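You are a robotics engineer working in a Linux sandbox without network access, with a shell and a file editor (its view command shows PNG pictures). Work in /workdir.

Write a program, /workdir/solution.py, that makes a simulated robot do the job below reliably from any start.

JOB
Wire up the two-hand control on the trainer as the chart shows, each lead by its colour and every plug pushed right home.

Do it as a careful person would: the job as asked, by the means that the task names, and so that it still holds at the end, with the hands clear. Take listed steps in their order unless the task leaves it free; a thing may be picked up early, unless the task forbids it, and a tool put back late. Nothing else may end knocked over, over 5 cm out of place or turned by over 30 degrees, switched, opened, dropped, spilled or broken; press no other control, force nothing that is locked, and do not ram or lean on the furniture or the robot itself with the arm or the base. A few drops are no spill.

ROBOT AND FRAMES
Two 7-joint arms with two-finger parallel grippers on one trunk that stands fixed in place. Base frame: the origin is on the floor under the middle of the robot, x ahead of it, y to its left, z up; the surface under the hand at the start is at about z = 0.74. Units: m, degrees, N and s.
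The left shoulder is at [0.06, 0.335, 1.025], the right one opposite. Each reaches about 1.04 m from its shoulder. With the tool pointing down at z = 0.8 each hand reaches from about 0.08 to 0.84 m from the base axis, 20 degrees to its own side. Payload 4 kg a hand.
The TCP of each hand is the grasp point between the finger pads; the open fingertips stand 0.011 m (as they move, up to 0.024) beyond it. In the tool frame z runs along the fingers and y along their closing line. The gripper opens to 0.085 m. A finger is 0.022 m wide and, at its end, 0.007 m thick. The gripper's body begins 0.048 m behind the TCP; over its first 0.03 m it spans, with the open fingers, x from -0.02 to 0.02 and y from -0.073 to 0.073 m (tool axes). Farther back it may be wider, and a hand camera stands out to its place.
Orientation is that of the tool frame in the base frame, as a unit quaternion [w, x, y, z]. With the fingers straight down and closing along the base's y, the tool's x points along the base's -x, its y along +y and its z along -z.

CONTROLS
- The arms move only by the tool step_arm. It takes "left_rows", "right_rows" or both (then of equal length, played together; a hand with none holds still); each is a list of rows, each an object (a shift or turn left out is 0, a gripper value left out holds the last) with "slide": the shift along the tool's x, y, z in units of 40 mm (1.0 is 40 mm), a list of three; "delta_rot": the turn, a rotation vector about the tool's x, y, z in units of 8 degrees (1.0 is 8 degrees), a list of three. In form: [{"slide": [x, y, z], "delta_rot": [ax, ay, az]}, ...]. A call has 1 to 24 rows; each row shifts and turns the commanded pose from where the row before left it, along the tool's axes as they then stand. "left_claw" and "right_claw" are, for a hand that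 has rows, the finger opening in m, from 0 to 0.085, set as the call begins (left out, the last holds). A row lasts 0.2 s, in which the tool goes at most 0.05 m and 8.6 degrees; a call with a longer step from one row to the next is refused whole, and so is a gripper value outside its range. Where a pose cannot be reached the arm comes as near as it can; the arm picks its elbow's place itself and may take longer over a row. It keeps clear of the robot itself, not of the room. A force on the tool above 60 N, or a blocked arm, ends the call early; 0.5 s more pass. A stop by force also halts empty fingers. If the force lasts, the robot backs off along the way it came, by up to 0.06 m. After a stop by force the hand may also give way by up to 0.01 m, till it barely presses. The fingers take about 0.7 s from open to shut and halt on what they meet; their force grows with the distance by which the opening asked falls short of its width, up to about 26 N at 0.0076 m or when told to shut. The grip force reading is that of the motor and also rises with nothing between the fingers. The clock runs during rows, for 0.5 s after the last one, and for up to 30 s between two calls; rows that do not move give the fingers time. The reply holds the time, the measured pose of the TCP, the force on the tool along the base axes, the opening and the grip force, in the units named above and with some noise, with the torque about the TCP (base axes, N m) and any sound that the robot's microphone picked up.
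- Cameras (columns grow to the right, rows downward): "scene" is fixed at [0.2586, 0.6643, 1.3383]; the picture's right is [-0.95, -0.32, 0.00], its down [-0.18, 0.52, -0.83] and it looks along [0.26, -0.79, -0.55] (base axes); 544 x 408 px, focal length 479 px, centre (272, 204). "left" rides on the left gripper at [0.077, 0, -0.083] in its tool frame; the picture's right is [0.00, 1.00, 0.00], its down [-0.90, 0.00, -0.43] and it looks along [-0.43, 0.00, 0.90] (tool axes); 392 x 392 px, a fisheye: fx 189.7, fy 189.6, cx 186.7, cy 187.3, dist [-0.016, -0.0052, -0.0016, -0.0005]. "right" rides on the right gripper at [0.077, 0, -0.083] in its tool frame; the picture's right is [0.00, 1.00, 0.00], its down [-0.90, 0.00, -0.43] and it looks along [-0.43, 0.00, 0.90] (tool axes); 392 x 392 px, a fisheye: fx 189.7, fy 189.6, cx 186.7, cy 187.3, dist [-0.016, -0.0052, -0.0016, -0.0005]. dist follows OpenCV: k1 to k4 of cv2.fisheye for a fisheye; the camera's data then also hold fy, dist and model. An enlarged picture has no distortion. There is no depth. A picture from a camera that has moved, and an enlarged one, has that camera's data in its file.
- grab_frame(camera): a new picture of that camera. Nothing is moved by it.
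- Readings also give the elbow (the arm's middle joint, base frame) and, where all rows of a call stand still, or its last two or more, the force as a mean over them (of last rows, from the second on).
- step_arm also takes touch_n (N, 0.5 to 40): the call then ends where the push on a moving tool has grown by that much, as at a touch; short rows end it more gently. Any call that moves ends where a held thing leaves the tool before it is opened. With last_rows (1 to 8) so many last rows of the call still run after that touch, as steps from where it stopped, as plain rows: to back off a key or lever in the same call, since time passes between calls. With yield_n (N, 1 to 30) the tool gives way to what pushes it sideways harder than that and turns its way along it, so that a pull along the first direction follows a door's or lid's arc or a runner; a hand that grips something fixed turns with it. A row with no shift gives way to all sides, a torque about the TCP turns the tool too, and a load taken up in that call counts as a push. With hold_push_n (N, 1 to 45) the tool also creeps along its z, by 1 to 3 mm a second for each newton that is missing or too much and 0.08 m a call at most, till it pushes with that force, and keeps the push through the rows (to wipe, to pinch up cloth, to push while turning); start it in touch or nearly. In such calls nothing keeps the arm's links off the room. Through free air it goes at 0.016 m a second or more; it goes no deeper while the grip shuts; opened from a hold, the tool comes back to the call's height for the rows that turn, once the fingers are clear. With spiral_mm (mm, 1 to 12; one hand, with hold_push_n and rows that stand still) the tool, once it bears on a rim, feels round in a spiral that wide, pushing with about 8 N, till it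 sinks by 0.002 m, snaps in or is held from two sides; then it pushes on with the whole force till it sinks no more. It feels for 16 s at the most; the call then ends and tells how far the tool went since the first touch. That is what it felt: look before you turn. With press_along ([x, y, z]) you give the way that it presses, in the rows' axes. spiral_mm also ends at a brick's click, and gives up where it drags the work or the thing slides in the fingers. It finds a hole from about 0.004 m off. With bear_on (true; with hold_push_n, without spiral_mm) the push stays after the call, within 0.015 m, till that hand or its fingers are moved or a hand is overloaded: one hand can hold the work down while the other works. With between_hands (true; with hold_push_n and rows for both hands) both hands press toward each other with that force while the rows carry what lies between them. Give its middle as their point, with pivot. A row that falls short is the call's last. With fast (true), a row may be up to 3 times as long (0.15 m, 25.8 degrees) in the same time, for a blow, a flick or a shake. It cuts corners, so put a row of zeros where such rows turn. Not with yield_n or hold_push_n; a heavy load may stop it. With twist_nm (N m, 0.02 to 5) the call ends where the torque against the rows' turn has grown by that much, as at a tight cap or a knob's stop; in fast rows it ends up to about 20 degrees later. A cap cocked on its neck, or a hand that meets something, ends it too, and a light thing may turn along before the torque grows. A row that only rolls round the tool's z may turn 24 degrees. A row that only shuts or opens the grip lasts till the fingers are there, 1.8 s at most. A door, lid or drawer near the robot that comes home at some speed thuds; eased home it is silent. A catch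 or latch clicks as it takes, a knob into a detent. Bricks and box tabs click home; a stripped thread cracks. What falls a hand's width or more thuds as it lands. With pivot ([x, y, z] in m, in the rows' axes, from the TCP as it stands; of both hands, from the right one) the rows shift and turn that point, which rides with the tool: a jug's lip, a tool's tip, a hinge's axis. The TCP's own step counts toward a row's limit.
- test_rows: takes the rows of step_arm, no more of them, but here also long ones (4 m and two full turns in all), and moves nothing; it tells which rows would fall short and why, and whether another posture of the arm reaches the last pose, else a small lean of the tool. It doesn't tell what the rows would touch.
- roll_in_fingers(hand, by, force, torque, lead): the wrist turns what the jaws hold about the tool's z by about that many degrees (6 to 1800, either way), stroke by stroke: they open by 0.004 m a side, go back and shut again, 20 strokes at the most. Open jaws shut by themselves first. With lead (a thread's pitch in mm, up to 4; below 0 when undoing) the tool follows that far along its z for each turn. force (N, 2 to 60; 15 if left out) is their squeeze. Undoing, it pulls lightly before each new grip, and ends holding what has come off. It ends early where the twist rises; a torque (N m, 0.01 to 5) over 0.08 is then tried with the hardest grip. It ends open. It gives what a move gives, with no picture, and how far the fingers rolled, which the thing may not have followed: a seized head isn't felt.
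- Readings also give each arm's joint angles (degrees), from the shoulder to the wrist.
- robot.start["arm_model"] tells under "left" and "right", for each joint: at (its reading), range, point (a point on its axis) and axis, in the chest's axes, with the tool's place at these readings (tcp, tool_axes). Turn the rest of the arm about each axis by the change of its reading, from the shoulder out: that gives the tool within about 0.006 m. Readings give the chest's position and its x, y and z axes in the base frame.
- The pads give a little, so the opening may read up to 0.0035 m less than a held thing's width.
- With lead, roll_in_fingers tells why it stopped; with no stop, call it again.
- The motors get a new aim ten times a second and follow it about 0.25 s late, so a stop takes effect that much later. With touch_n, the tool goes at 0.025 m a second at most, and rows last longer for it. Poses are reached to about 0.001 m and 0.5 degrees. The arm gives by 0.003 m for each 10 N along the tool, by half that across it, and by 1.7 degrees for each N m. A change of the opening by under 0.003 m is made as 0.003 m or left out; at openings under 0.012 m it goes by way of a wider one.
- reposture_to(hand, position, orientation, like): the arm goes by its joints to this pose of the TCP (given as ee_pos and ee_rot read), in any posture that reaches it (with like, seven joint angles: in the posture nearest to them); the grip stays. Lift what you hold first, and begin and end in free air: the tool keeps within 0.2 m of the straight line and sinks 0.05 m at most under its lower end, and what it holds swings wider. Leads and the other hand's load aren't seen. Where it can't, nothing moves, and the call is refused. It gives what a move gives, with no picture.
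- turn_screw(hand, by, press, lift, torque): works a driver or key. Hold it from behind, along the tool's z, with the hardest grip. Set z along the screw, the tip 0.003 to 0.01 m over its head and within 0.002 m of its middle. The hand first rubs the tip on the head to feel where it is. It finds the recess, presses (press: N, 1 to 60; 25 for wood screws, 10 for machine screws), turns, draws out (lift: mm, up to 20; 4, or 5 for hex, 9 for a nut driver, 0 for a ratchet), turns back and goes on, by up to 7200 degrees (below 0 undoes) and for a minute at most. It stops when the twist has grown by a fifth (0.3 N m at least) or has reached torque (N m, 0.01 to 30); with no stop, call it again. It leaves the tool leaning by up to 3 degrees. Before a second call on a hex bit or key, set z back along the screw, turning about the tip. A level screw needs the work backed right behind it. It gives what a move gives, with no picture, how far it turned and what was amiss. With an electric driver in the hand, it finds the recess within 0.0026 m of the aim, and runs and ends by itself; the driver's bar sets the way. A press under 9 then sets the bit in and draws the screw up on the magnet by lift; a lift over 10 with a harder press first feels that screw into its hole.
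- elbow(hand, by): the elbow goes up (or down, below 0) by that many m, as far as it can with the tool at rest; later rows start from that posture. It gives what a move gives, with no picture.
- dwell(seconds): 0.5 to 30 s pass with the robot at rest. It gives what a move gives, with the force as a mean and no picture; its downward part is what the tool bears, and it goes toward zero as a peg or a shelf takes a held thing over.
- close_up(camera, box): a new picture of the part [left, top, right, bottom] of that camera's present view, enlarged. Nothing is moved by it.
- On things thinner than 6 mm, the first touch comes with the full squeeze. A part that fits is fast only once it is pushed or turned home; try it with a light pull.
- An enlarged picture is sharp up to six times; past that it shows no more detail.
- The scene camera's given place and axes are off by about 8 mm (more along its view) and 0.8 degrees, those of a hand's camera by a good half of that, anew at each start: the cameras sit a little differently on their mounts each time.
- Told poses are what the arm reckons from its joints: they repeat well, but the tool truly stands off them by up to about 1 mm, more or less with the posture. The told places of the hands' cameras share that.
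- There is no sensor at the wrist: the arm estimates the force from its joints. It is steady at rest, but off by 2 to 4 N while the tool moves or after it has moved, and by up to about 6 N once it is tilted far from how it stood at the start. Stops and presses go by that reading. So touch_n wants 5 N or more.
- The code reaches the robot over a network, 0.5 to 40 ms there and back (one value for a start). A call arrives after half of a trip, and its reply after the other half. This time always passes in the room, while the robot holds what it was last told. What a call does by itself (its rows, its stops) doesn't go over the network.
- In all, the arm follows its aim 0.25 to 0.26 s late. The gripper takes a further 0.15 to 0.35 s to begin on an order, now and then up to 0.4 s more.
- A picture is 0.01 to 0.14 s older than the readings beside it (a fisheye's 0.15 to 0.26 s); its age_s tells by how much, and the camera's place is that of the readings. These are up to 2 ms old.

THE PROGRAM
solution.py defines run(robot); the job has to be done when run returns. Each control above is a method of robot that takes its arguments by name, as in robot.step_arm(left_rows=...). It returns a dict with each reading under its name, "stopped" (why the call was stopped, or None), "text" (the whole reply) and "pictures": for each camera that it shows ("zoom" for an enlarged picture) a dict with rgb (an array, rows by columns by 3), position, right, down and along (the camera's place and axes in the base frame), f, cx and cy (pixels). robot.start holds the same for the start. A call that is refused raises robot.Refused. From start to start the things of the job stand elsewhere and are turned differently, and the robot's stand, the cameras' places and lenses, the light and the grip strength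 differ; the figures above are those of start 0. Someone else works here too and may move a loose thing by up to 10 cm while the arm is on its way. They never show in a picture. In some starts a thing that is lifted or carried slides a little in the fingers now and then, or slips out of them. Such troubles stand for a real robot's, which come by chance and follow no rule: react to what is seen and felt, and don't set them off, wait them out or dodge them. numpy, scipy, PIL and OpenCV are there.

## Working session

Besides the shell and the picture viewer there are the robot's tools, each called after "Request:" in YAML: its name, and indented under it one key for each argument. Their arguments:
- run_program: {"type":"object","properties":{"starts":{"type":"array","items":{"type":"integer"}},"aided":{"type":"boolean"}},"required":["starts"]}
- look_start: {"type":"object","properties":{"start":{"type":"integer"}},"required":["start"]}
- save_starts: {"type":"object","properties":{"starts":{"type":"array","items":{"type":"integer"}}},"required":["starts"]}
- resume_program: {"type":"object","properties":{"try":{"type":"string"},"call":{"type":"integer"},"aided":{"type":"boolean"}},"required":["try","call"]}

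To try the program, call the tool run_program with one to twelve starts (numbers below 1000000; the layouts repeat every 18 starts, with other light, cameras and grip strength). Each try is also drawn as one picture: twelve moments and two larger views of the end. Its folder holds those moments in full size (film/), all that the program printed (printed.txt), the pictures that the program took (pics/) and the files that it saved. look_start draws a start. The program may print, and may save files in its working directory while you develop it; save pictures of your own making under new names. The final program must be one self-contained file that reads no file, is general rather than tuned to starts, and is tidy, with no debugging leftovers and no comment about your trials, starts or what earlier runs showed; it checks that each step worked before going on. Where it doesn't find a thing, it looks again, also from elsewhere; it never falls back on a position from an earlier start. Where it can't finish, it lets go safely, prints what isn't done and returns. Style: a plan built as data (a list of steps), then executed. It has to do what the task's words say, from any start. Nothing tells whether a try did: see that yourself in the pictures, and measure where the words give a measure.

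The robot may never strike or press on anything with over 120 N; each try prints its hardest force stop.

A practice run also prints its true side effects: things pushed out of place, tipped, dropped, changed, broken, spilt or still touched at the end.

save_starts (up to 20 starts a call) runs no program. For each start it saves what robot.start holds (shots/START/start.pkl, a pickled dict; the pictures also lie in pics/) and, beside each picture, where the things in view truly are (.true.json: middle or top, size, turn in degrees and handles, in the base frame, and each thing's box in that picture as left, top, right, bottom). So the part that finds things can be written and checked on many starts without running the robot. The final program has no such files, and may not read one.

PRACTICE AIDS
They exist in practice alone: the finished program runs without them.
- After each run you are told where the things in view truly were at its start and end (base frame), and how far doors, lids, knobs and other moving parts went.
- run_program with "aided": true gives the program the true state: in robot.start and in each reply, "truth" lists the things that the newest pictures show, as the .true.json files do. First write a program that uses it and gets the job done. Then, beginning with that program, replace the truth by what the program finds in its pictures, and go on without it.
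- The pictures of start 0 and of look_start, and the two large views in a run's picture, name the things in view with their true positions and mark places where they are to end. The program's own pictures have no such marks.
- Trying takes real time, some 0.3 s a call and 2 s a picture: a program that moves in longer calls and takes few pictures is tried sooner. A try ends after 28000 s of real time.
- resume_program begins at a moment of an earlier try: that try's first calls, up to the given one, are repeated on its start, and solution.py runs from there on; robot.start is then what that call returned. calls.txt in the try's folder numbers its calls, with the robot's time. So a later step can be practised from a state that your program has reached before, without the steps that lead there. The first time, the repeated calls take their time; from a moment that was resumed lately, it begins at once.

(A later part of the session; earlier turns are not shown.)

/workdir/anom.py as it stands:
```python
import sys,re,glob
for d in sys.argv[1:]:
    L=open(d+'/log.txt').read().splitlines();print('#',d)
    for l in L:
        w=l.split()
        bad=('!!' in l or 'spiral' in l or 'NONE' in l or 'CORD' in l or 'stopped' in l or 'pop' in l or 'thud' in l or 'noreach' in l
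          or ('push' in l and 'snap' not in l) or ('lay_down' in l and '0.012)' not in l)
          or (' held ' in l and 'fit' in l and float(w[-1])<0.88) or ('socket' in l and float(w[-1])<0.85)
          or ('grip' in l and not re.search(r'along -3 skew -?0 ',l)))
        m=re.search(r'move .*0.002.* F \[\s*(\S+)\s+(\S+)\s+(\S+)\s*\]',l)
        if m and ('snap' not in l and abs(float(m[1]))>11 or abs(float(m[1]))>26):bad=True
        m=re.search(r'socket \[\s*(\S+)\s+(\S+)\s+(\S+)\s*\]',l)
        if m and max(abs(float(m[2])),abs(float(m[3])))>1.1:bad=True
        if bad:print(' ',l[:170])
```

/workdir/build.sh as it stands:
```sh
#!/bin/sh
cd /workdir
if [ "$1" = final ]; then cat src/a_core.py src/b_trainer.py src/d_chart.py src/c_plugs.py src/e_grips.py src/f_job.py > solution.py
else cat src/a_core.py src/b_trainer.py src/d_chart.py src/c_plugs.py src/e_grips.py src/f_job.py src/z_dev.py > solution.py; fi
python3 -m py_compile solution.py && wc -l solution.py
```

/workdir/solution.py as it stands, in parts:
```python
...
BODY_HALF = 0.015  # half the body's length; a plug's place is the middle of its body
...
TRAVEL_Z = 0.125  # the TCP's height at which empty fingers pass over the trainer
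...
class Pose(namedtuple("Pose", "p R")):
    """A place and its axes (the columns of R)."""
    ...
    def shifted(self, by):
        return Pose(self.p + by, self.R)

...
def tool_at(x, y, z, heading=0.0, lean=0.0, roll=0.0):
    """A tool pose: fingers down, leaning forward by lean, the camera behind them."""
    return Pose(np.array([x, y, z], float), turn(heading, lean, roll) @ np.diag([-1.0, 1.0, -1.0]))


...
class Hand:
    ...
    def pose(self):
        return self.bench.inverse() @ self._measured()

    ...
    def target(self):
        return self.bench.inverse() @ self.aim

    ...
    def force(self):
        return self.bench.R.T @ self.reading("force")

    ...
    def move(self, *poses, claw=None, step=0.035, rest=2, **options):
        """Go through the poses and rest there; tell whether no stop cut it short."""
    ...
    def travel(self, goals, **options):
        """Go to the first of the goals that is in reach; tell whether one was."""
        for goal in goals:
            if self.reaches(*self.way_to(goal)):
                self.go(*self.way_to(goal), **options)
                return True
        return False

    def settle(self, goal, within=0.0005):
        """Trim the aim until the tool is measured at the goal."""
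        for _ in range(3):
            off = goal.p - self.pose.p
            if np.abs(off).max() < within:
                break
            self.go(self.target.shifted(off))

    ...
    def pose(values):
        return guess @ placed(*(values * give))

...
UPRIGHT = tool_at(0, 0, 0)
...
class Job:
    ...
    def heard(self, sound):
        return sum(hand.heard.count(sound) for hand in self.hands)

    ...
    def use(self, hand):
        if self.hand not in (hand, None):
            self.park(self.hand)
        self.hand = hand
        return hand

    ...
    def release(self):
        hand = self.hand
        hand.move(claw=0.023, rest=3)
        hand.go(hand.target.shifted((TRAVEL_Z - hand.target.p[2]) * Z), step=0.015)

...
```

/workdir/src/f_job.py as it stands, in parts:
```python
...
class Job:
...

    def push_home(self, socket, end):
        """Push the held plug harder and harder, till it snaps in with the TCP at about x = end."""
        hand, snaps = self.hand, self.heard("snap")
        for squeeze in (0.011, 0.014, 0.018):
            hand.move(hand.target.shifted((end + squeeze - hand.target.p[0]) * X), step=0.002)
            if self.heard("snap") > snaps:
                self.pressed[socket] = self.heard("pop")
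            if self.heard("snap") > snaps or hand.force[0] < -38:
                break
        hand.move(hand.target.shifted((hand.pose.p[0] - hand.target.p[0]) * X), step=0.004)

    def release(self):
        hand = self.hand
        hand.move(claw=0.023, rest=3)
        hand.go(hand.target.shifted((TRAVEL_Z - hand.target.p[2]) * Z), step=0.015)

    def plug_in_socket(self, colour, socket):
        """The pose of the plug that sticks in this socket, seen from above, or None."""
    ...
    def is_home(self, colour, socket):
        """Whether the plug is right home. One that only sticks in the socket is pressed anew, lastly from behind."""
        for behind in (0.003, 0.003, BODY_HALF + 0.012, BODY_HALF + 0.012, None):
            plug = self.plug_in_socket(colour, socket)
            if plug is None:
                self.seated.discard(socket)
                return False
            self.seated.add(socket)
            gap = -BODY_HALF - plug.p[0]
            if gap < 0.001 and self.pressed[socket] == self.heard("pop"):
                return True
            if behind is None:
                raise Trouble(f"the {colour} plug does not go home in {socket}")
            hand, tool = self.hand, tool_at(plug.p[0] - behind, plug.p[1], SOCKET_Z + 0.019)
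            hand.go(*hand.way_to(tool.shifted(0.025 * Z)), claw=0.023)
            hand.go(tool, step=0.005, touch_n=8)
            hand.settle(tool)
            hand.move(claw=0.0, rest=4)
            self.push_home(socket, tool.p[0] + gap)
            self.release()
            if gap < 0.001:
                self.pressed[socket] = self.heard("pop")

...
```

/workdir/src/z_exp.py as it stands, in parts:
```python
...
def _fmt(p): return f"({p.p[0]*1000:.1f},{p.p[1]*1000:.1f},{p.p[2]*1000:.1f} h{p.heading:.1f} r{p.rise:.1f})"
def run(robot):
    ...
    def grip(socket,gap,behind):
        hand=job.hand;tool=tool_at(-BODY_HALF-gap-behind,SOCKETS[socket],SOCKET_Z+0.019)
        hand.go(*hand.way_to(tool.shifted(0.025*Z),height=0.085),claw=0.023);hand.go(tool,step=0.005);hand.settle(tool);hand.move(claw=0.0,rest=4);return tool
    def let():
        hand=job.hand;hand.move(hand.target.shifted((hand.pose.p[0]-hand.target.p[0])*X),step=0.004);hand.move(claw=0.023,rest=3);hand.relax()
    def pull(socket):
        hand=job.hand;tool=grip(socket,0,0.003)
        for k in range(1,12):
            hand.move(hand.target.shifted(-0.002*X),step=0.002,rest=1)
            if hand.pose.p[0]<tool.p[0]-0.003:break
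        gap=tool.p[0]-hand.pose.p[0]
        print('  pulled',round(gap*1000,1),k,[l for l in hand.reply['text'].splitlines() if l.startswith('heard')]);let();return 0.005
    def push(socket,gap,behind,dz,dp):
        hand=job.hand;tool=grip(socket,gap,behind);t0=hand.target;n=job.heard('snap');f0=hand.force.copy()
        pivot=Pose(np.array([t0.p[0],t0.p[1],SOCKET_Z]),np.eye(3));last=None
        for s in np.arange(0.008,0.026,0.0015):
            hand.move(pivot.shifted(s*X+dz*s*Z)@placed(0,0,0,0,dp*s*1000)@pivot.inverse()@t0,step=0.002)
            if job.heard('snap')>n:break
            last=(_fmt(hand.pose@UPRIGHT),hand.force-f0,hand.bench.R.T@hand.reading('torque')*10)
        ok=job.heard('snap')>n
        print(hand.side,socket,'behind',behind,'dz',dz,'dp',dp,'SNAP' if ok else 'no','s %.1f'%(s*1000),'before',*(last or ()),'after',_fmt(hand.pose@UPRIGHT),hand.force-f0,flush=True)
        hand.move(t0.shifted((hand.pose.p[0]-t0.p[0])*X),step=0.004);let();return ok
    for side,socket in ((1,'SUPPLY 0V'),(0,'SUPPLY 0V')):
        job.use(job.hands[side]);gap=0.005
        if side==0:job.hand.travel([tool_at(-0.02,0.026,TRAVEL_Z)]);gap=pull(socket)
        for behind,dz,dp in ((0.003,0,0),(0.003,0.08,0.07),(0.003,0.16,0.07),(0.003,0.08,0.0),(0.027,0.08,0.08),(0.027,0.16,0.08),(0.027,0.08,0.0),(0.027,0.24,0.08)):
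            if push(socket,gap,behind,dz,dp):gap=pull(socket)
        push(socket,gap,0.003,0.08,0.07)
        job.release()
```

```bash
cd /workdir && cat runs/021_start58/printed.txt | cut -c1-175
```

```text
right SUPPLY 0V behind 0.003 dz 0 dp 0 SNAP s 11.0 before (-21.9,26.2,59.0 h-0.0 r-0.8) [-14.9  -2.4   3.7] [ 1.5 -0.2 -0.2] after (-17.9,26.1,59.0 h-0.1 r-0.5) [-12.5  -2.4  
  pulled 8.7 5 []
right SUPPLY 0V behind 0.003 dz 0.08 dp 0.07 no s 24.5 before (-14.8,26.1,59.2 h0.3 r-0.8) [-27.9  -4.3   4.9] [-3.2  2.4 -0.1] after (-14.8,26.1,59.2 h0.3 r-0.8) [-27.9  -4.3
right SUPPLY 0V behind 0.003 dz 0.16 dp 0.07 no s 24.5 before (-19.1,26.1,59.5 h0.4 r-1.3) [-33.5  -3.8   2.2] [-1.4  5.2 -0.8] after (-19.1,26.1,59.5 h0.4 r-1.3) [-33.5  -3.8
right SUPPLY 0V behind 0.003 dz 0.08 dp 0.0 no s 24.5 before (-18.5,26.3,58.9 h0.4 r-2.4) [-32.7  -4.4   5. ] [-1.3  3.7  0.8] after (-18.5,26.3,58.9 h0.4 r-2.4) [-32.7  -4.4 
right SUPPLY 0V behind 0.027 dz 0.08 dp 0.08 no s 24.5 before (-41.3,27.0,58.3 h0.8 r-0.3) [-30.6  -1.8   1.2] [ 0.4  2.9 -0.4] after (-41.3,27.0,58.3 h0.8 r-0.3) [-30.6  -1.8
right SUPPLY 0V behind 0.027 dz 0.16 dp 0.08 no s 24.5 before (-41.9,26.6,59.3 h0.9 r-0.6) [-29.4  -2.4  -1.5] [ 0.8  1.1 -0.5] after (-41.9,26.6,59.3 h0.9 r-0.6) [-29.4  -2.4
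right SUPPLY 0V behind 0.027 dz 0.08 dp 0.0 no s 24.5 before (-40.9,26.9,58.1 h0.8 r-2.1) [-29.7  -2.9   1. ] [-1.6  1.5 -0.6] after (-40.9,26.9,58.1 h0.8 r-2.1) [-29.7  -2.9 
right SUPPLY 0V behind 0.027 dz 0.24 dp 0.08 no s 24.5 before (-41.4,26.4,59.9 h0.8 r-0.5) [-30.3  -2.7  -2.5] [ 0.2  2.2 -0.3] after (-41.4,26.4,59.9 h0.8 r-0.5) [-30.3  -2.7
right SUPPLY 0V behind 0.003 dz 0.08 dp 0.07 no s 24.5 before (-18.9,26.3,58.1 h0.4 r-0.9) [-33.2  -6.    1.7] [0.3 1.8 0.8] after (-18.9,26.3,58.1 h0.4 r-0.9) [-33.2  -6.    
  pulled 3.4 4 []
left SUPPLY 0V behind 0.003 dz 0 dp 0 no s 24.5 before (-18.2,25.8,58.5 h-0.6 r-2.2) [-30.6   9.3   8.1] [4.2 3.1 0.6] after (-18.2,25.8,58.5 h-0.6 r-2.2) [-30.6   9.3   8.1]
left SUPPLY 0V behind 0.003 dz 0.08 dp 0.07 no s 24.5 before (-19.3,25.8,59.3 h-0.5 r-0.8) [-31.2   6.6   3.9] [2.6 4.1 1.3] after (-19.3,25.8,59.3 h-0.5 r-0.8) [-31.2   6.6  
left SUPPLY 0V behind 0.003 dz 0.16 dp 0.07 no s 24.5 before (-20.0,25.8,59.0 h-0.6 r-1.0) [-30.    6.7   0.6] [1.8 6.3 0.9] after (-20.0,25.8,59.0 h-0.6 r-1.0) [-30.    6.7  
left SUPPLY 0V behind 0.003 dz 0.08 dp 0.0 no s 24.5 before (-20.6,25.6,58.2 h-0.5 r-2.4) [-31.    8.4   4.7] [1.7 7.  1.5] after (-20.6,25.6,58.2 h-0.5 r-2.4) [-31.    8.4   
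left SUPPLY 0V behind 0.027 dz 0.08 dp 0.08 no s 24.5 before (-42.5,24.0,58.6 h-1.2 r-0.6) [-29.9   4.5   0.3] [2.  3.  0.9] after (-42.5,24.0,58.6 h-1.2 r-0.6) [-29.9   4.5  
left SUPPLY 0V behind 0.027 dz 0.16 dp 0.08 no s 24.5 before (-43.0,24.7,59.2 h-0.9 r-0.5) [-29.4   3.3   0.4] [ 0.9  4.3 -0.1] after (-43.0,24.7,59.2 h-0.9 r-0.5) [-29.4   3.
left SUPPLY 0V behind 0.027 dz 0.08 dp 0.0 no s 24.5 before (-41.9,24.6,58.4 h-0.7 r-1.9) [-29.3   4.3   2.9] [2. 1. 1.] after (-41.9,24.6,58.4 h-0.7 r-1.9) [-29.3   4.3   2.9
left SUPPLY 0V behind 0.027 dz 0.24 dp 0.08 no s 24.5 before (-43.4,25.3,59.8 h-1.0 r-0.5) [-29.9   4.7  -3.2] [ 1.1  4.3 -0.8] after (-43.4,25.3,59.8 h-1.0 r-0.5) [-29.9   4.
left SUPPLY 0V behind 0.003 dz 0.08 dp 0.07 no s 24.5 before (-20.3,25.8,59.1 h-0.8 r-1.0) [-31.9   9.1   4.9] [2.2 4.9 0.8] after (-20.3,25.8,59.1 h-0.8 r-1.0) [-31.9   9.1  
```

```bash
cd /workdir && python3 - <<'EOF'
s=open('src/z_exp.py').read()
a=s.index("    def pull(socket)")
s=s[:a]+'''    def pull(socket):
        hand=job.hand;tool=grip(socket,0,0.003);t0=hand.target;n=len(hand.heard)
        hand.move(t0.shifted(-0.019*X),step=0.002,rest=2);out=hand.pose.p[0]-tool.p[0]
        hand.settle(tool.shifted(-0.017*X))
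        hand.move(hand.target.shifted(0.016*X),step=0.002)
        gap=tool.p[0]-hand.pose.p[0]
        print('  pulled %.1f back to %.1f'%(out*1000,gap*1000),hand.heard[n:]);let();return gap
    def push(socket,gap,behind,dz,k,rot):
        hand=job.hand;tool=grip(socket,gap,behind);t0=hand.target;p0=hand.pose;n=job.heard('snap');f0=hand.force.copy()
        last=None;off=np.zeros(3);R=t0.R
        for s in np.arange(0.009,0.026,0.0015):
            hand.move(Pose(t0.p+s*X+dz*s*Z+off,R),step=0.002)
            if job.heard('snap')>n:break
            off+=k*(hand.force-f0)*[0,1,1]
            if rot:R=p0.R@hand.pose.R.T@R
            last=(_fmt(hand.pose@UPRIGHT),hand.force-f0,off*1000)
        ok=job.heard('snap')>n
        print(hand.side,'behind',behind,'dz',dz,'k',k,'rot',rot,'SNAP' if ok else 'no','s %.1f'%(s*1000),'before',*(last or ()),'after %.1f'%(hand.pose.p[0]*1000),flush=True)
        hand.move(t0.shifted((hand.pose.p[0]-t0.p[0])*X),step=0.004);let();return ok
    for side,socket in ((1,'SUPPLY 0V'),(0,'SUPPLY 0V')):
        job.use(job.hands[side]);gap=0.005
        if side==0:job.hand.travel([tool_at(-0.02,0.026,TRAVEL_Z)]);gap=pull(socket)
        for v in ((0.003,0,0,0),(0.003,0.1,0,0),(0.003,0.1,0.0004,0),(0.003,0.1,0.0004,1),(0.027,0,0,0),(0.027,0.1,0,0),(0.027,0.1,0.0004,0),(0.027,0.1,0.0004,1)):
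            if push(socket,gap,*v):gap=pull(socket)
        push(socket,gap,0.003,0.1,0.0004,0)
        job.release()
'''
open('src/z_exp.py','w').write(s)
EOF
./build.sh final; cat src/z_exp.py >> solution.py
```

```text
1240 solution.py
```

Request:
resume_program:
  try: "020_start58"
  call: 153

```text
start 58: the program ran to its end; ended at 776 s after 371 calls; force stops 0; side effects: none; picture: runs/022_start58/film.png
truly, at the start (base frame, m): red patch lead middle [0.251, 0.248, 0.743]; red patch plug middle [0.295, 0.169, 0.746], turned -124.0 degrees; red patch plug middle [0.34, 0.235, 0.746], turned -125.0 degrees; black patch lead middle [0.267, -0.013, 0.742]; black patch plug middle [0.316, 0.115, 0.746], turned -68.0 degrees; black patch plug middle [0.392, -0.07, 0.746], turned -68.0 degrees; yellow patch lead middle [0.311, -0.309, 0.743]; yellow patch plug middle [0.393, -0.346, 0.746], turned -88.0 degrees; yellow patch plug middle [0.391, -0.266, 0.746], turned -88.0 degrees; blue patch lead middle [0.282, -0.223, 0.743]; blue patch plug middle [0.366, -0.228, 0.746], turned -73.0 degrees; blue patch plug middle [0.348, -0.171, 0.746], turned -73.0 degrees; right trainer key middle [0.525, -0.217, 0.822], slid to -0.0 (shut 0.0, open 0.004); left trainer key middle [0.525, 0.078, 0.822], slid to -0.0 (shut 0.0, open 0.004); wiring chart middle [0.741, -0.087, 0.873], turned -71.0 degrees
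truly, at the end (base frame, m): red patch lead middle [0.251, 0.248, 0.743]; red patch plug middle [0.295, 0.169, 0.746], turned -124.0 degrees; red patch plug middle [0.34, 0.235, 0.746], turned -125.0 degrees; black patch lead middle [0.319, 0.033, 0.752]; black patch plug middle [0.457, 0.042, 0.78], turned -90.0 degrees; black patch plug middle [0.37, 0.002, 0.746], turned -67.0 degrees; yellow patch lead middle [0.311, -0.309, 0.743]; yellow patch plug middle [0.393, -0.346, 0.746], turned -88.0 degrees; yellow patch plug middle [0.391, -0.266, 0.746], turned -88.0 degrees; blue patch lead middle [0.356, -0.07, 0.755]; blue patch plug middle [0.366, -0.174, 0.746], turned -154.0 degrees; blue patch plug middle [0.457, -0.044, 0.78], turned -90.0 degrees; left trainer key middle [0.525, 0.078, 0.822], slid to -0.0 (shut 0.0, open 0.004); right trainer key middle [0.525, -0.217, 0.822], slid to -0.0 (shut 0.0, open 0.004); wiring chart middle [0.741, -0.087, 0.873], turned -71.0 degrees
truly, parts that move: right trainer key slides from 0 (shut) to 4 (open) mm: -0 at the start, -0 to -0 on the way, -0 at the end; left trainer key slides from 0 (shut) to 4 (open) mm: -0 at the start, -0 to -0 on the way, -0 at the end
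 -1.7  1. ] after -18.6
  pulled -19.0 back to 6.4 heard: pop
right behind 0.003 dz 0.1 k 0.0004 rot 1 SNAP s 12.0 before (-22.8,26.2,59.7 h0.3 r-0.3) [-14.2  -1.1   0.9] [ 0.  -1.3  0.6] after -18.9
  pulled -18.8 back to 6.0 heard: pop
right behind 0.027 dz 0 k 0 rot 0 no s 25.5 before (-45.7,27.3,57.3 h0.8 r-2.5) [-35.   -3.7   4.6] [0. 0. 0.] after -45.7
right behind 0.027 dz 0.1 k 0 rot 0 SNAP s 12.0 before (-46.5,26.6,58.3 h0.3 r-1.0) [-14.3  -0.8  -1.4] [0. 0. 0.] after -42.9
  pulled -18.7 back to 4.7 heard: pop
right behind 0.027 dz 0.1 k 0.0004 rot 0 SNAP s 10.5 before (-45.2,26.1,59.1 h0.4 r-1.1) [-12.   -2.1   0.3] [ 0.  -0.8  0.1] after -41.0
  pulled -18.8 back to 5.8 heard: pop
right behind 0.027 dz 0.1 k 0.0004 rot 1 SNAP s 16.5 before (-45.8,27.3,58.2 h-0.4 r0.1) [-20.   -1.1   0.7] [ 0.  -0.4 -0.5] after -41.6
  pulled -18.3 back to 5.0 heard: pop
right behind 0.003 dz 0.1 k 0.0004 rot 0 SNAP s 12.0 before (-21.1,26.1,59.8 h0.4 r-1.1) [-15.7  -1.4   1.4] [ 0.  -1.3  1.1] after -17.3
  pulled -19.4 back to 5.7 heard: pop
left behind 0.003 dz 0 k 0 rot 0 SNAP s 12.0 before (-21.8,26.0,59.4 h-0.1 r-0.6) [-14.3   5.2   3.6] [0. 0. 0.] after -17.8
  pulled -18.6 back to 5.7 heard: pop
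left behind 0.003 dz 0.1 k 0 rot 0 SNAP s 13.5 before (-21.6,25.6,59.9 h-0.2 r-1.3) [-15.6   2.7   2. ] [0. 0. 0.] after -17.6
  pulled -18.6 back to 5.7 heard: pop
left behind 0.003 dz 0.1 k 0.0004 rot 0 SNAP s 13.5 before (-21.8,26.1,60.4 h-0.6 r-1.1) [-13.4   0.5  -0.2] [0.  1.8 1.5] after -17.7
  pulled -18.6 back to 5.7 heard: pop
left behind 0.003 dz 0.1 k 0.0004 rot 1 SNAP s 13.5 before (-21.7,26.1,59.2 h-0.0 r-0.0) [-13.7  -0.6  -0.7] [0.  1.1 1. ] after -17.6
  pulled -18.6 back to 5.1 heard: pop
left behind 0.027 dz 0 k 0 rot 0 no s 25.5 before (-45.1,25.1,58.0 h-0.3 r-2.5) [-32.3   7.    5.8] [0. 0. 0.] after -45.1
left behind 0.027 dz 0.1 k 0 rot 0 SNAP s 13.5 before (-45.4,25.2,58.7 h-0.2 r-1.3) [-13.7   1.7   1.7] [0. 0. 0.] after -41.9
  pulled -19.0 back to 5.5 heard: pop
left behind 0.027 dz 0.1 k 0.0004 rot 0 SNAP s 15.0 before (-44.9,25.4,58.8 h-0.1 r-1.5) [-15.9   0.4   0.2] [0.  2.  0.2] after -40.9
  pulled -18.7 back to 5.3 heard: pop
left behind 0.027 dz 0.1 k 0.0004 rot 1 SNAP s 15.0 before (-45.8,25.6,58.4 h-0.1 r-0.1) [-17.    0.5  -0.5] [ 0.   1.1 -0.2] after -41.8
  pulled -18.8 back to 5.6 heard: pop
left behind 0.003 dz 0.1 k 0.0004 rot 0 SNAP s 15.0 before (-21.1,26.1,59.3 h-0.6 r-1.3) [-14.9   1.6   1. ] [0.  2.5 1. ] after -17.5
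```

```bash
cd /workdir && cat runs/022_start58/printed.txt | cut -c1-175
```

```text
right behind 0.003 dz 0 k 0 rot 0 SNAP s 12.0 before (-21.3,26.5,59.2 h-0.0 r-0.8) [-15.5  -2.5   3.4] [0. 0. 0.] after -17.5
  pulled -18.9 back to 6.0 heard: pop
right behind 0.003 dz 0.1 k 0 rot 0 SNAP s 12.0 before (-22.6,25.9,59.4 h0.3 r-1.1) [-14.3  -1.    0.6] [0. 0. 0.] after -18.5
  pulled -18.9 back to 6.2 heard: pop
right behind 0.003 dz 0.1 k 0.0004 rot 0 SNAP s 12.0 before (-22.3,26.3,58.7 h0.1 r-1.1) [-15.9  -1.9   1.4] [ 0.  -1.7  1. ] after -18.6
  pulled -19.0 back to 6.4 heard: pop
right behind 0.003 dz 0.1 k 0.0004 rot 1 SNAP s 12.0 before (-22.8,26.2,59.7 h0.3 r-0.3) [-14.2  -1.1   0.9] [ 0.  -1.3  0.6] after -18.9
  pulled -18.8 back to 6.0 heard: pop
right behind 0.027 dz 0 k 0 rot 0 no s 25.5 before (-45.7,27.3,57.3 h0.8 r-2.5) [-35.   -3.7   4.6] [0. 0. 0.] after -45.7
right behind 0.027 dz 0.1 k 0 rot 0 SNAP s 12.0 before (-46.5,26.6,58.3 h0.3 r-1.0) [-14.3  -0.8  -1.4] [0. 0. 0.] after -42.9
  pulled -18.7 back to 4.7 heard: pop
right behind 0.027 dz 0.1 k 0.0004 rot 0 SNAP s 10.5 before (-45.2,26.1,59.1 h0.4 r-1.1) [-12.   -2.1   0.3] [ 0.  -0.8  0.1] after -41.0
  pulled -18.8 back to 5.8 heard: pop
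right behind 0.027 dz 0.1 k 0.0004 rot 1 SNAP s 16.5 before (-45.8,27.3,58.2 h-0.4 r0.1) [-20.   -1.1   0.7] [ 0.  -0.4 -0.5] after -41.6
  pulled -18.3 back to 5.0 heard: pop
right behind 0.003 dz 0.1 k 0.0004 rot 0 SNAP s 12.0 before (-21.1,26.1,59.8 h0.4 r-1.1) [-15.7  -1.4   1.4] [ 0.  -1.3  1.1] after -17.3
  pulled -19.4 back to 5.7 heard: pop
left behind 0.003 dz 0 k 0 rot 0 SNAP s 12.0 before (-21.8,26.0,59.4 h-0.1 r-0.6) [-14.3   5.2   3.6] [0. 0. 0.] after -17.8
  pulled -18.6 back to 5.7 heard: pop
left behind 0.003 dz 0.1 k 0 rot 0 SNAP s 13.5 before (-21.6,25.6,59.9 h-0.2 r-1.3) [-15.6   2.7   2. ] [0. 0. 0.] after -17.6
  pulled -18.6 back to 5.7 heard: pop
left behind 0.003 dz 0.1 k 0.0004 rot 0 SNAP s 13.5 before (-21.8,26.1,60.4 h-0.6 r-1.1) [-13.4   0.5  -0.2] [0.  1.8 1.5] after -17.7
  pulled -18.6 back to 5.7 heard: pop
left behind 0.003 dz 0.1 k 0.0004 rot 1 SNAP s 13.5 before (-21.7,26.1,59.2 h-0.0 r-0.0) [-13.7  -0.6  -0.7] [0.  1.1 1. ] after -17.6
  pulled -18.6 back to 5.1 heard: pop
left behind 0.027 dz 0 k 0 rot 0 no s 25.5 before (-45.1,25.1,58.0 h-0.3 r-2.5) [-32.3   7.    5.8] [0. 0. 0.] after -45.1
left behind 0.027 dz 0.1 k 0 rot 0 SNAP s 13.5 before (-45.4,25.2,58.7 h-0.2 r-1.3) [-13.7   1.7   1.7] [0. 0. 0.] after -41.9
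  pulled -19.0 back to 5.5 heard: pop
left behind 0.027 dz 0.1 k 0.0004 rot 0 SNAP s 15.0 before (-44.9,25.4,58.8 h-0.1 r-1.5) [-15.9   0.4   0.2] [0.  2.  0.2] after -40.9
  pulled -18.7 back to 5.3 heard: pop
left behind 0.027 dz 0.1 k 0.0004 rot 1 SNAP s 15.0 before (-45.8,25.6,58.4 h-0.1 r-0.1) [-17.    0.5  -0.5] [ 0.   1.1 -0.2] after -41.8
  pulled -18.8 back to 5.6 heard: pop
left behind 0.003 dz 0.1 k 0.0004 rot 0 SNAP s 15.0 before (-21.1,26.1,59.3 h-0.6 r-1.3) [-14.9   1.6   1. ] [0.  2.5 1. ] after -17.5
```

```bash
cd /workdir && python3 - <<'EOF'
s=open('src/f_job.py').read()
a=s.index("    def push_home(");b=s.index("    def release(")
s=s[:a]+'''    def push_home(self, socket, end):
        """Push the held plug harder and harder, till it snaps in with the TCP at about x = end.

        The arm sags and swerves as it pushes, which would bind the pin: so its aim rises and gives way to side loads.
        """
        hand, snaps = self.hand, self.heard("snap")
        line, unloaded, relief = hand.target, hand.force, 0.0004 * Z
        for squeeze in (0.011, 0.014, 0.017, 0.020):
            hand.move(line.shifted((end + squeeze - line.p[0]) * X + 0.1 * squeeze * Z + relief), step=0.002)
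            if self.heard("snap") > snaps:
                self.pressed[socket] = self.heard("pop")
            if self.heard("snap") > snaps or hand.force[0] < -38:
                break
            relief = relief + 0.0004 * np.clip(hand.force - unloaded, -5, 5) * [0, 1, 1]
        hand.move(line.shifted((hand.pose.p[0] - line.p[0]) * X), step=0.004)

'''+s[b:]
s=s.replace('''One that only sticks in the socket is pressed anew, lastly from behind."""
        for behind in (0.003, 0.003, BODY_HALF + 0.012, BODY_HALF + 0.012, None):''','''One that only sticks in the socket is pressed anew, by its sides or its back."""
        for behind in (0.003, BODY_HALF + 0.012) * 2 + (None,):''')
open('src/f_job.py','w').write(s)
s=open('anom.py').read()
s=s.replace("('socket' in l and float","('socket [' in l and float")
open('anom.py','w').write(s)
EOF
./build.sh final; python3 - <<'EOF'
import ast,re,collections
src=open('/workdir/solution.py').read();t=ast.parse(src)
names=collections.Counter(re.findall(r'[A-Za-z_]\w*',src))
for n in ast.walk(t):
    if isinstance(n,(ast.FunctionDef,ast.ClassDef)) and names[n.name]<2:print('unused def',n.name)
    if isinstance(n,ast.Assign):
        for x in ast.walk(n.targets[0]):
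            if isinstance(x,ast.Name) and names[x.id]<2:print('unused',x.id)
            if isinstance(x,ast.Attribute) and names[x.attr]<2:print('unused attr',x.attr)
    if isinstance(n,(ast.Import,ast.ImportFrom)):
        for a in n.names:
            if names[a.asname or a.name]<2:print('unused import',a.name)
    if isinstance(n,ast.FunctionDef):
        loads={x.id for x in ast.walk(n) if isinstance(x,ast.Name) and isinstance(x.ctx,ast.Load)}
        for x in ast.walk(n):
            if isinstance(x,ast.Name) and isinstance(x.ctx,ast.Store) and x.id not in loads and x.id!='_':print('local',n.name,x.id)
        for a in n.args.args:
            if a.arg not in loads and a.arg not in('self','step'):print('arg',n.name,a.arg)
print(max(map(len,src.splitlines())), sum(len(l)>125 for l in src.splitlines()))
EOF
./build.sh
```

```text
1245 solution.py
unused def wrap
unused def run
unused def __matmul__
unused def __str__
127 4
1313 solution.py
```

Request:
run_program:
  starts: [100,101,102,103,104,105,106,107,108]

```text
start 100: the program ran to its end; ended at 450 s after 341 calls; force stops 0; side effects: none; picture: runs/023_start100/film.png
truly, at the start (base frame, m): red patch lead middle [0.387, 0.211, 0.743]; red patch plug middle [0.477, 0.208, 0.746], turned -65.0 degrees; red patch plug middle [0.444, 0.281, 0.746], turned -65.0 degrees; black patch lead middle [0.388, 0.051, 0.743]; black patch plug middle [0.481, 0.151, 0.746], turned -90.0 degrees; black patch plug middle [0.483, -0.049, 0.746], turned -89.0 degrees; yellow patch lead middle [0.446, -0.253, 0.743]; yellow patch plug middle [0.494, -0.329, 0.746], turned -122.0 degrees; yellow patch plug middle [0.536, -0.261, 0.746], turned -122.0 degrees; blue patch lead middle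 [0.397, -0.132, 0.743]; blue patch plug middle [0.469, -0.177, 0.746], turned -101.0 degrees; blue patch plug middle [0.481, -0.119, 0.746], turned -101.0 degrees; left trainer key middle [0.625, 0.128, 0.822], slid to -0.0 (shut 0.0, open 0.004); right trainer key middle [0.625, -0.167, 0.822], slid to -0.0 (shut 0.0, open 0.004); wiring chart middle [0.857, 0.037, 0.873], turned -98.0 degrees
truly, at the end (base frame, m): red patch lead middle [0.48, 0.102, 0.77]; red patch plug middle [0.557, 0.042, 0.78], turned -90.0 degrees; red patch plug middle [0.557, 0.164, 0.78], turned -90.0 degrees; black patch lead middle [0.469, -0.019, 0.763]; black patch plug middle [0.557, 0.092, 0.78], turned -90.0 degrees; black patch plug middle [0.557, -0.132, 0.78], turned -90.0 degrees; yellow patch lead middle [0.481, -0.142, 0.768]; yellow patch plug middle [0.557, -0.204, 0.78], turned -90.0 degrees; yellow patch plug middle [0.557, -0.082, 0.78], turned -90.0 degrees; blue patch lead middle [0.478, -0.019, 0.77]; blue patch plug middle [0.557, -0.046, 0.78], turned -90.0 degrees; blue patch plug middle [0.557, 0.006, 0.78], turned -90.0 degrees; right trainer key middle [0.625, -0.167, 0.822], slid to -0.0 (shut 0.0, open 0.004); left trainer key middle [0.625, 0.128, 0.822], slid to -0.0 (shut 0.0, open 0.004)
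truly, parts that move: left trainer key slides from 0 (shut) to 4 (open) mm: -0 at the start, -0 to -0 on the way, -0 at the end; right trainer key slides from 0 (shut) to 4 (open) mm: -0 at the start, -0 to -0 on the way, -0 at the end
seated 8 views 84 real 748 s

start 101: the program ran to its end; ended at 444 s after 338 calls; force stops 0; side effects: none; picture: runs/023_start101/film.png
truly, at the start (base frame, m): red patch lead middle [0.36, 0.292, 0.743]; red patch plug middle [0.449, 0.28, 0.746], turned -71.0 degrees; red patch plug middle [0.424, 0.355, 0.746], turned -71.0 degrees; black patch lead middle [0.265, 0.113, 0.742]; black patch plug middle [0.387, 0.176, 0.746], turned -109.0 degrees; black patch plug middle [0.321, -0.013, 0.746], turned -109.0 degrees; yellow patch lead middle [0.406, -0.26, 0.743]; yellow patch plug middle [0.466, -0.327, 0.746], turned -112.0 degrees; yellow patch plug middle [0.496, -0.253, 0.746], turned -112.0 degrees; blue patch lead middle [0.345, -0.027, 0.745]; blue patch plug middle [0.395, -0.049, 0.746], turned -119.0 degrees; blue patch plug middle [0.424, 0.004, 0.746], turned -119.0 degrees; left trainer key middle [0.525, 0.177, 0.822], slid to -0.0 (shut 0.0, open 0.004); right trainer key middle [0.525, -0.118, 0.822], slid to -0.0 (shut 0.0, open 0.004); wiring chart middle [0.741, 0.066, 0.873], turned -86.0 degrees
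truly, at the end (base frame, m): red patch lead middle [0.38, 0.152, 0.77]; red patch plug middle [0.457, 0.092, 0.78], turned -90.0 degrees; red patch plug middle [0.457, 0.213, 0.78], turned -90.0 degrees; black patch lead middle [0.369, 0.031, 0.763]; black patch plug middle [0.457, 0.141, 0.78], turned -90.0 degrees; black patch plug middle [0.457, -0.082, 0.78], turned -90.0 degrees; yellow patch lead middle [0.381, -0.092, 0.768]; yellow patch plug middle [0.457, -0.154, 0.78], turned -90.0 degrees; yellow patch plug middle [0.457, -0.032, 0.78], turned -90.0 degrees; blue patch lead middle [0.404, -0.006, 0.77]; blue patch plug middle [0.457, 0.004, 0.78], turned -90.0 degrees; blue patch plug middle [0.457, 0.056, 0.78], turned -90.0 degrees; left trainer key middle [0.525, 0.177, 0.822], slid to -0.0 (shut 0.0, open 0.004); right trainer key middle [0.525, -0.118, 0.822], slid to -0.0 (shut 0.0, open 0.004); wiring chart middle [0.741, 0.066, 0.873], turned -86.0 degrees
truly, parts that move: left trainer key slides from 0 (shut) to 4 (open) mm: -0 at the start, -0 to -0 on the way, -0 at the end; right trainer key slides from 0 (shut) to 4 (open) mm: -0 at the start, -0 to -0 on the way, -0 at the end
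seated 8 views 83 real 755 s

start 102: the program ran to its end; ended at 474 s after 354 calls; force stops 0; side effects: none; picture: runs/023_start102/film.png
truly, at the start (base frame, m): red patch lead middle [0.55, 0.399, 0.743]; red patch plug middle [0.638, 0.379, 0.746], turned -77.0 degrees; red patch plug middle [0.62, 0.456, 0.746], turned -77.0 degrees; black patch lead middle [0.429, 0.184, 0.743]; black patch plug middle [0.518, 0.288, 0.746], turned -87.0 degrees; black patch plug middle [0.528, 0.088, 0.746], turned -87.0 degrees; yellow patch lead middle [0.563, -0.175, 0.743]; yellow patch plug middle [0.616, -0.248, 0.746], turned -118.0 degrees; yellow patch plug middle [0.653, -0.178, 0.746], turned -118.0 degrees; blue patch lead middle [0.48, 0.004, 0.743]; blue patch plug middle [0.534, -0.061, 0.746], turned -120.0 degrees; blue patch plug middle [0.563, -0.009, 0.746], turned -120.0 degrees; right trainer key middle [0.675, -0.067, 0.822], slid to -0.0 (shut 0.0, open 0.004); left trainer key middle [0.675, 0.227, 0.822], slid to -0.0 (shut 0.0, open 0.004)
truly, at the end (base frame, m): red patch lead middle [0.53, 0.202, 0.769]; red patch plug middle [0.607, 0.142, 0.78], turned -90.0 degrees; red patch plug middle [0.607, 0.264, 0.78], turned -90.0 degrees; black patch lead middle [0.519, 0.081, 0.763]; black patch plug middle [0.607, 0.191, 0.78], turned -90.0 degrees; black patch plug middle [0.607, -0.031, 0.78], turned -90.0 degrees; yellow patch lead middle [0.531, -0.042, 0.768]; yellow patch plug middle [0.607, -0.103, 0.78], turned -90.0 degrees; yellow patch plug middle [0.607, 0.018, 0.78], turned -90.0 degrees; blue patch lead middle [0.529, 0.081, 0.77]; blue patch plug middle [0.607, 0.054, 0.78], turned -90.0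 degrees; blue patch plug middle [0.607, 0.106, 0.78], turned -90.0 degrees; left trainer key middle [0.675, 0.227, 0.822], slid to -0.0 (shut 0.0, open 0.004); right trainer key middle [0.675, -0.067, 0.822], slid to -0.0 (shut 0.0, open 0.004)
truly, parts that move: right trainer key slides from 0 (shut) to 4 (open) mm: -0 at the start, -0 to -0 on the way, -0 at the end; left trainer key slides from 0 (shut) to 4 (open) mm: -0 at the start, -0 to -0 on the way, -0 at the end
seated 8 views 88 real 796 s

start 103: the program ran to its end; ended at 481 s after 353 calls; force stops 0; side effects: none; picture: runs/023_start103/film.png
truly, at the start (base frame, m): red patch lead middle [0.403, 0.299, 0.743]; red patch plug middle [0.474, 0.245, 0.746], turned -101.0 degrees; red patch plug middle [0.49, 0.323, 0.746], turned -101.0 degrees; black patch lead middle [0.355, 0.086, 0.743]; black patch plug middle [0.464, 0.17, 0.746], turned -99.0 degrees; black patch plug middle [0.433, -0.028, 0.746], turned -99.0 degrees; yellow patch lead middle [0.374, -0.236, 0.743]; yellow patch plug middle [0.441, -0.295, 0.746], turned -106.0 degrees; yellow patch plug middle [0.463, -0.218, 0.746], turned -106.0 degrees; blue patch lead middle [0.336, -0.123, 0.743]; blue patch plug middle [0.419, -0.143, 0.746], turned -83.0 degrees; blue patch plug middle [0.411, -0.084, 0.746], turned -83.0 degrees; right trainer key middle [0.575, -0.118, 0.822], slid to -0.0 (shut 0.0, open 0.004); left trainer key middle [0.575, 0.177, 0.822], slid to -0.0 (shut 0.0, open 0.004); wiring chart middle [0.721, -0.08, 0.873], turned -88.0 degrees
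truly, at the end (base frame, m): red patch lead middle [0.43, 0.152, 0.769]; red patch plug middle [0.507, 0.092, 0.78], turned -90.0 degrees; red patch plug middle [0.507, 0.213, 0.78], turned -90.0 degrees; black patch lead middle [0.419, 0.031, 0.762]; black patch plug middle [0.507, 0.142, 0.78], turned -90.0 degrees; black patch plug middle [0.507, -0.081, 0.78], turned -90.0 degrees; yellow patch lead middle [0.431, -0.092, 0.767]; yellow patch plug middle [0.507, -0.154, 0.78], turned -90.0 degrees; yellow patch plug middle [0.507, -0.032, 0.78], turned -90.0 degrees; blue patch lead middle [0.428, 0.031, 0.771]; blue patch plug middle [0.507, 0.004, 0.78], turned -90.0 degrees; blue patch plug middle [0.507, 0.056, 0.78], turned -90.0 degrees; left trainer key middle [0.575, 0.177, 0.822], slid to -0.0 (shut 0.0, open 0.004); right trainer key middle [0.575, -0.118, 0.822], slid to -0.0 (shut 0.0, open 0.004); wiring chart middle [0.721, -0.08, 0.873], turned -88.0 degrees
truly, parts that move: right trainer key slides from 0 (shut) to 4 (open) mm: -0 at the start, -0 to -0 on the way, -0 at the end; left trainer key slides from 0 (shut) to 4 (open) mm: -0 at the start, -0 to -0 on the way, -0 at the end
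seated 8 views 87 real 768 s

start 104: the program ran to its end; ended at 519 s after 384 calls; force stops 0; side effects: none; picture: runs/023_start104/film.png
truly, at the start (base frame, m): red patch lead middle [0.268, 0.298, 0.743]; red patch plug middle [0.352, 0.264, 0.746], turned -85.0 degrees; red patch plug middle [0.346, 0.344, 0.746], turned -85.0 degrees; black patch lead middle [0.311, 0.054, 0.743]; black patch plug middle [0.379, 0.173, 0.746], turned -76.0 degrees; black patch plug middle [0.426, -0.021, 0.746], turned -76.0 degrees; yellow patch lead middle [0.408, -0.228, 0.743]; yellow patch plug middle [0.459, -0.302, 0.746], turned -119.0 degrees; yellow patch plug middle [0.498, -0.233, 0.746], turned -119.0 degrees; blue patch lead middle [0.324, -0.136, 0.743]; blue patch plug middle [0.406, -0.159, 0.746], turned -85.0 degrees; blue patch plug middle [0.401, -0.099, 0.746], turned -85.0 degrees; left trainer key middle [0.525, 0.178, 0.822], slid to -0.0 (shut 0.0, open 0.004); right trainer key middle [0.525, -0.117, 0.822], slid to -0.0 (shut 0.0, open 0.004); wiring chart middle [0.676, 0.007, 0.873], turned -94.0 degrees
truly, at the end (base frame, m): red patch lead middle [0.38, 0.152, 0.769]; red patch plug middle [0.457, 0.092, 0.78], turned -90.0 degrees; red patch plug middle [0.457, 0.214, 0.779], turned -90.0 degrees; black patch lead middle [0.369, 0.031, 0.762]; black patch plug middle [0.457, 0.142, 0.78], turned -90.0 degrees; black patch plug middle [0.457, -0.081, 0.78], turned -90.0 degrees; yellow patch lead middle [0.381, -0.092, 0.768]; yellow patch plug middle [0.457, -0.153, 0.78], turned -90.0 degrees; yellow patch plug middle [0.457, -0.032, 0.78], turned -90.0 degrees; blue patch lead middle [0.378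, 0.031, 0.769]; blue patch plug middle [0.457, 0.004, 0.78], turned -90.0 degrees; blue patch plug middle [0.457, 0.056, 0.78], turned -90.0 degrees; left trainer key middle [0.525, 0.178, 0.822], slid to -0.0 (shut 0.0, open 0.004); right trainer key middle [0.525, -0.117, 0.822], slid to -0.0 (shut 0.0, open 0.004); wiring chart middle [0.676, 0.007, 0.873], turned -94.0 degrees
truly, parts that move: left trainer key slides from 0 (shut) to 4 (open) mm: -0 at the start, -0 to -0 on the way, -0 at the end; right trainer key slides from 0 (shut) to 4 (open) mm: -0 at the start, -0 to -0 on the way, -0 at the end
seated 8 views 93 real 851 s

start 105: the program ran to its end; ended at 489 s after 369 calls; force stops 0; side effects: none; picture: runs/023_start105/film.png
truly, at the start (base frame, m): red patch lead middle [0.281, 0.239, 0.742]; red patch plug middle [0.352, 0.183, 0.746], turned -102.0 degrees; red patch plug middle [0.368, 0.262, 0.746], turned -102.0 degrees; black patch lead middle [0.329, 0.06, 0.743]; black patch plug middle [0.432, 0.15, 0.746], turned -96.0 degrees; black patch plug middle [0.413, -0.049, 0.746], turned -96.0 degrees; yellow patch lead middle [0.413, -0.297, 0.743]; yellow patch plug middle [0.503, -0.304, 0.746], turned -68.0 degrees; yellow patch plug middle [0.473, -0.23, 0.746], turned -68.0 degrees; blue patch lead middle [0.308, -0.139, 0.743]; blue patch plug middle [0.385, -0.174, 0.746], turned -93.0 degrees; blue patch plug middle [0.389, -0.114, 0.746], turned -93.0 degrees; right trainer key middle [0.575, -0.167, 0.822], slid to -0.0 (shut 0.0, open 0.004); left trainer key middle [0.575, 0.128, 0.822], slid to -0.0 (shut 0.0, open 0.004); wiring chart middle [0.768, -0.062, 0.873], turned -82.0 degrees
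truly, at the end (base frame, m): red patch lead middle [0.43, 0.102, 0.771]; red patch plug middle [0.507, 0.042, 0.78], turned -90.0 degrees; red patch plug middle [0.507, 0.164, 0.78], turned -90.0 degrees; black patch lead middle [0.419, -0.019, 0.763]; black patch plug middle [0.507, 0.092, 0.78], turned -90.0 degrees; black patch plug middle [0.507, -0.131, 0.78], turned -90.0 degrees; yellow patch lead middle [0.431, -0.141, 0.768]; yellow patch plug middle [0.507, -0.203, 0.78], turned -90.0 degrees; yellow patch plug middle [0.507, -0.082, 0.78], turned -90.0 degrees; blue patch lead middle [0.428, -0.019, 0.771]; blue patch plug middle [0.507, -0.046, 0.78], turned -90.0 degrees; blue patch plug middle [0.507, 0.006, 0.78], turned -90.0 degrees; right trainer key middle [0.575, -0.167, 0.822], slid to -0.0 (shut 0.0, open 0.004); left trainer key middle [0.575, 0.128, 0.822], slid to -0.0 (shut 0.0, open 0.004); wiring chart middle [0.768, -0.062, 0.873], turned -82.0 degrees
truly, parts that move: right trainer key slides from 0 (shut) to 4 (open) mm: -0 at the start, -0 to -0 on the way, -0 at the end; left trainer key slides from 0 (shut) to 4 (open) mm: -0 at the start, -0 to -0 on the way, -0 at the end
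seated 8 views 88 real 791 s

start 106: the program ran to its end; ended at 459 s after 346 calls; force stops 0; side effects: none; picture: runs/023_start106/film.png
truly, at the start (base frame, m): red patch lead middle [0.42, 0.115, 0.743]; red patch plug middle [0.5, 0.075, 0.746], turned -90.0 degrees; red patch plug middle [0.5, 0.155, 0.746], turned -90.0 degrees; black patch lead middle [0.37, -0.08, 0.742]; black patch plug middle [0.406, 0.052, 0.746], turned -62.0 degrees; black patch plug middle [0.5, -0.125, 0.746], turned -62.0 degrees; yellow patch lead middle [0.551, -0.363, 0.743]; yellow patch plug middle [0.592, -0.444, 0.746], turned -127.0 degrees; yellow patch plug middle [0.64, -0.38, 0.746], turned -127.0 degrees; blue patch lead middle [0.434, -0.25, 0.743]; blue patch plug middle [0.509, -0.291, 0.746], turned -98.0 degrees; blue patch plug middle [0.517, -0.231, 0.746], turned -98.0 degrees; right trainer key middle [0.625, -0.217, 0.822], slid to -0.0 (shut 0.0, open 0.004); left trainer key middle [0.625, 0.078, 0.822], slid to -0.0 (shut 0.0, open 0.004)
truly, at the end (base frame, m): red patch lead middle [0.48, 0.052, 0.77]; red patch plug middle [0.557, -0.008, 0.78], turned -90.0 degrees; red patch plug middle [0.557, 0.114, 0.78], turned -90.0 degrees; black patch lead middle [0.469, -0.069, 0.763]; black patch plug middle [0.557, 0.042, 0.78], turned -90.0 degrees; black patch plug middle [0.557, -0.181, 0.78], turned -90.0 degrees; yellow patch lead middle [0.481, -0.192, 0.768]; yellow patch plug middle [0.557, -0.253, 0.78], turned -90.0 degrees; yellow patch plug middle [0.557, -0.132, 0.78], turned -90.0 degrees; blue patch lead middle [0.478, -0.069, 0.77]; blue patch plug middle [0.557, -0.096, 0.78], turned -90.0 degrees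; blue patch plug middle [0.557, -0.044, 0.78], turned -90.0 degrees; right trainer key middle [0.625, -0.217, 0.822], slid to -0.0 (shut 0.0, open 0.004); left trainer key middle [0.625, 0.078, 0.822], slid to -0.0 (shut 0.0, open 0.004); wiring chart middle [0.793, -0.088, 0.873], turned -91.0 degrees
truly, parts that move: right trainer key slides from 0 (shut) to 4 (open) mm: -0 at the start, -0 to -0 on the way, -0 at the end; left trainer key slides from 0 (shut) to 4 (open) mm: -0 at the start, -0 to -0 on the way, -0 at the end
seated 8 views 86 real 763 s

start 107: the program ran to its end; ended at 468 s after 349 calls; force stops 0; side effects: none; picture: runs/023_start107/film.png
truly, at the start (base frame, m): red patch lead middle [0.419, 0.246, 0.743]; red patch plug middle [0.506, 0.225, 0.746], turned -78.0 degrees; red patch plug middle [0.489, 0.303, 0.746], turned -78.0 degrees; black patch lead middle [0.254, -0.077, 0.742]; black patch plug middle [0.301, 0.052, 0.746], turned -66.0 degrees; black patch plug middle [0.381, -0.131, 0.746], turned -66.0 degrees; yellow patch lead middle [0.259, -0.351, 0.743]; yellow patch plug middle [0.34, -0.391, 0.746], turned -90.0 degrees; yellow patch plug middle [0.34, -0.311, 0.746], turned -90.0 degrees; blue patch lead middle [0.318, -0.255, 0.743]; blue patch plug middle [0.402, -0.271, 0.746], turned -80.0 degrees; blue patch plug middle [0.391, -0.212, 0.746], turned -80.0 degrees; left trainer key middle [0.525, 0.078, 0.822], slid to -0.0 (shut 0.0, open 0.004); right trainer key middle [0.525, -0.217, 0.822], slid to -0.0 (shut 0.0, open 0.004); wiring chart middle [0.745, -0.159, 0.873], turned -102.0 degrees
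truly, at the end (base frame, m): red patch lead middle [0.38, 0.052, 0.769]; red patch plug middle [0.457, -0.008, 0.78], turned -90.0 degrees; red patch plug middle [0.457, 0.114, 0.78], turned -90.0 degrees; black patch lead middle [0.369, -0.069, 0.763]; black patch plug middle [0.457, 0.042, 0.78], turned -90.0 degrees; black patch plug middle [0.457, -0.181, 0.78], turned -90.0 degrees; yellow patch lead middle [0.381, -0.192, 0.768]; yellow patch plug middle [0.457, -0.253, 0.78], turned -90.0 degrees; yellow patch plug middle [0.457, -0.132, 0.78], turned -90.0 degrees; blue patch lead middle [0.378, -0.069, 0.77]; blue patch plug middle [0.457, -0.096, 0.78], turned -90.0 degrees; blue patch plug middle [0.457, -0.044, 0.78], turned -90.0 degrees; right trainer key middle [0.525, -0.217, 0.822], slid to -0.0 (shut 0.0, open 0.004); left trainer key middle [0.525, 0.078, 0.822], slid to -0.0 (shut 0.0, open 0.004); wiring chart middle [0.745, -0.159, 0.873], turned -102.0 degrees
truly, parts that move: left trainer key slides from 0 (shut) to 4 (open) mm: -0 at the start, -0 to -0 on the way, -0 at the end; right trainer key slides from 0 (shut) to 4 (open) mm: -0 at the start, -0 to -0 on the way, -0 at the end
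seated 8 views 85 real 768 s

start 108: the program ran to its end; ended at 463 s after 348 calls; force stops 0; side effects: none; picture: runs/023_start108/film.png
truly, at the start (base frame, m): red patch lead middle [0.52, 0.237, 0.743]; red patch plug middle [0.605, 0.206, 0.746], turned -83.0 degrees; red patch plug middle [0.595, 0.286, 0.746], turned -83.0 degrees; black patch lead middle [0.453, 0.04, 0.743]; black patch plug middle [0.554, 0.134, 0.746], turned -94.0 degrees; black patch plug middle [0.541, -0.066, 0.746], turned -94.0 degrees; yellow patch lead middle [0.484, -0.303, 0.743]; yellow patch plug middle [0.533, -0.379, 0.746], turned -121.0 degrees; yellow patch plug middle [0.574, -0.311, 0.746], turned -121.0 degrees; blue patch lead middle [0.397, -0.125, 0.743]; blue patch plug middle [0.481, -0.134, 0.746], turned -75.0 degrees; blue patch plug middle [0.466, -0.076, 0.746], turned -76.0 degrees; left trainer key middle [0.675, 0.128, 0.822], slid to -0.0 (shut 0.0, open 0.004); right trainer key middle [0.675, -0.167, 0.822], slid to -0.0 (shut 0.0, open 0.004); wiring chart middle [0.826, 0.006, 0.873], turned -87.0 degrees
truly, at the end (base frame, m): red patch lead middle [0.53, 0.102, 0.769]; red patch plug middle [0.607, 0.042, 0.78], turned -90.0 degrees; red patch plug middle [0.607, 0.164, 0.78], turned -90.0 degrees; black patch lead middle [0.519, -0.019, 0.762]; black patch plug middle [0.607, 0.092, 0.78], turned -90.0 degrees; black patch plug middle [0.607, -0.131, 0.78], turned -90.0 degrees; yellow patch lead middle [0.531, -0.142, 0.768]; yellow patch plug middle [0.607, -0.203, 0.78], turned -90.0 degrees; yellow patch plug middle [0.607, -0.082, 0.78], turned -90.0 degrees; blue patch lead middle [0.528, -0.019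, 0.77]; blue patch plug middle [0.607, -0.046, 0.78], turned -90.0 degrees; blue patch plug middle [0.607, 0.006, 0.78], turned -90.0 degrees; right trainer key middle [0.675, -0.167, 0.822], slid to -0.0 (shut 0.0, open 0.004); left trainer key middle [0.675, 0.128, 0.822], slid to -0.0 (shut 0.0, open 0.004)
truly, parts that move: left trainer key slides from 0 (shut) to 4 (open) mm: -0 at the start, -0 to -0 on the way, -0 at the end; right trainer key slides from 0 (shut) to 4 (open) mm: -0 at the start, -0 to -0 on the way, -0 at the end
seated 8 views 86 real 768 s
```

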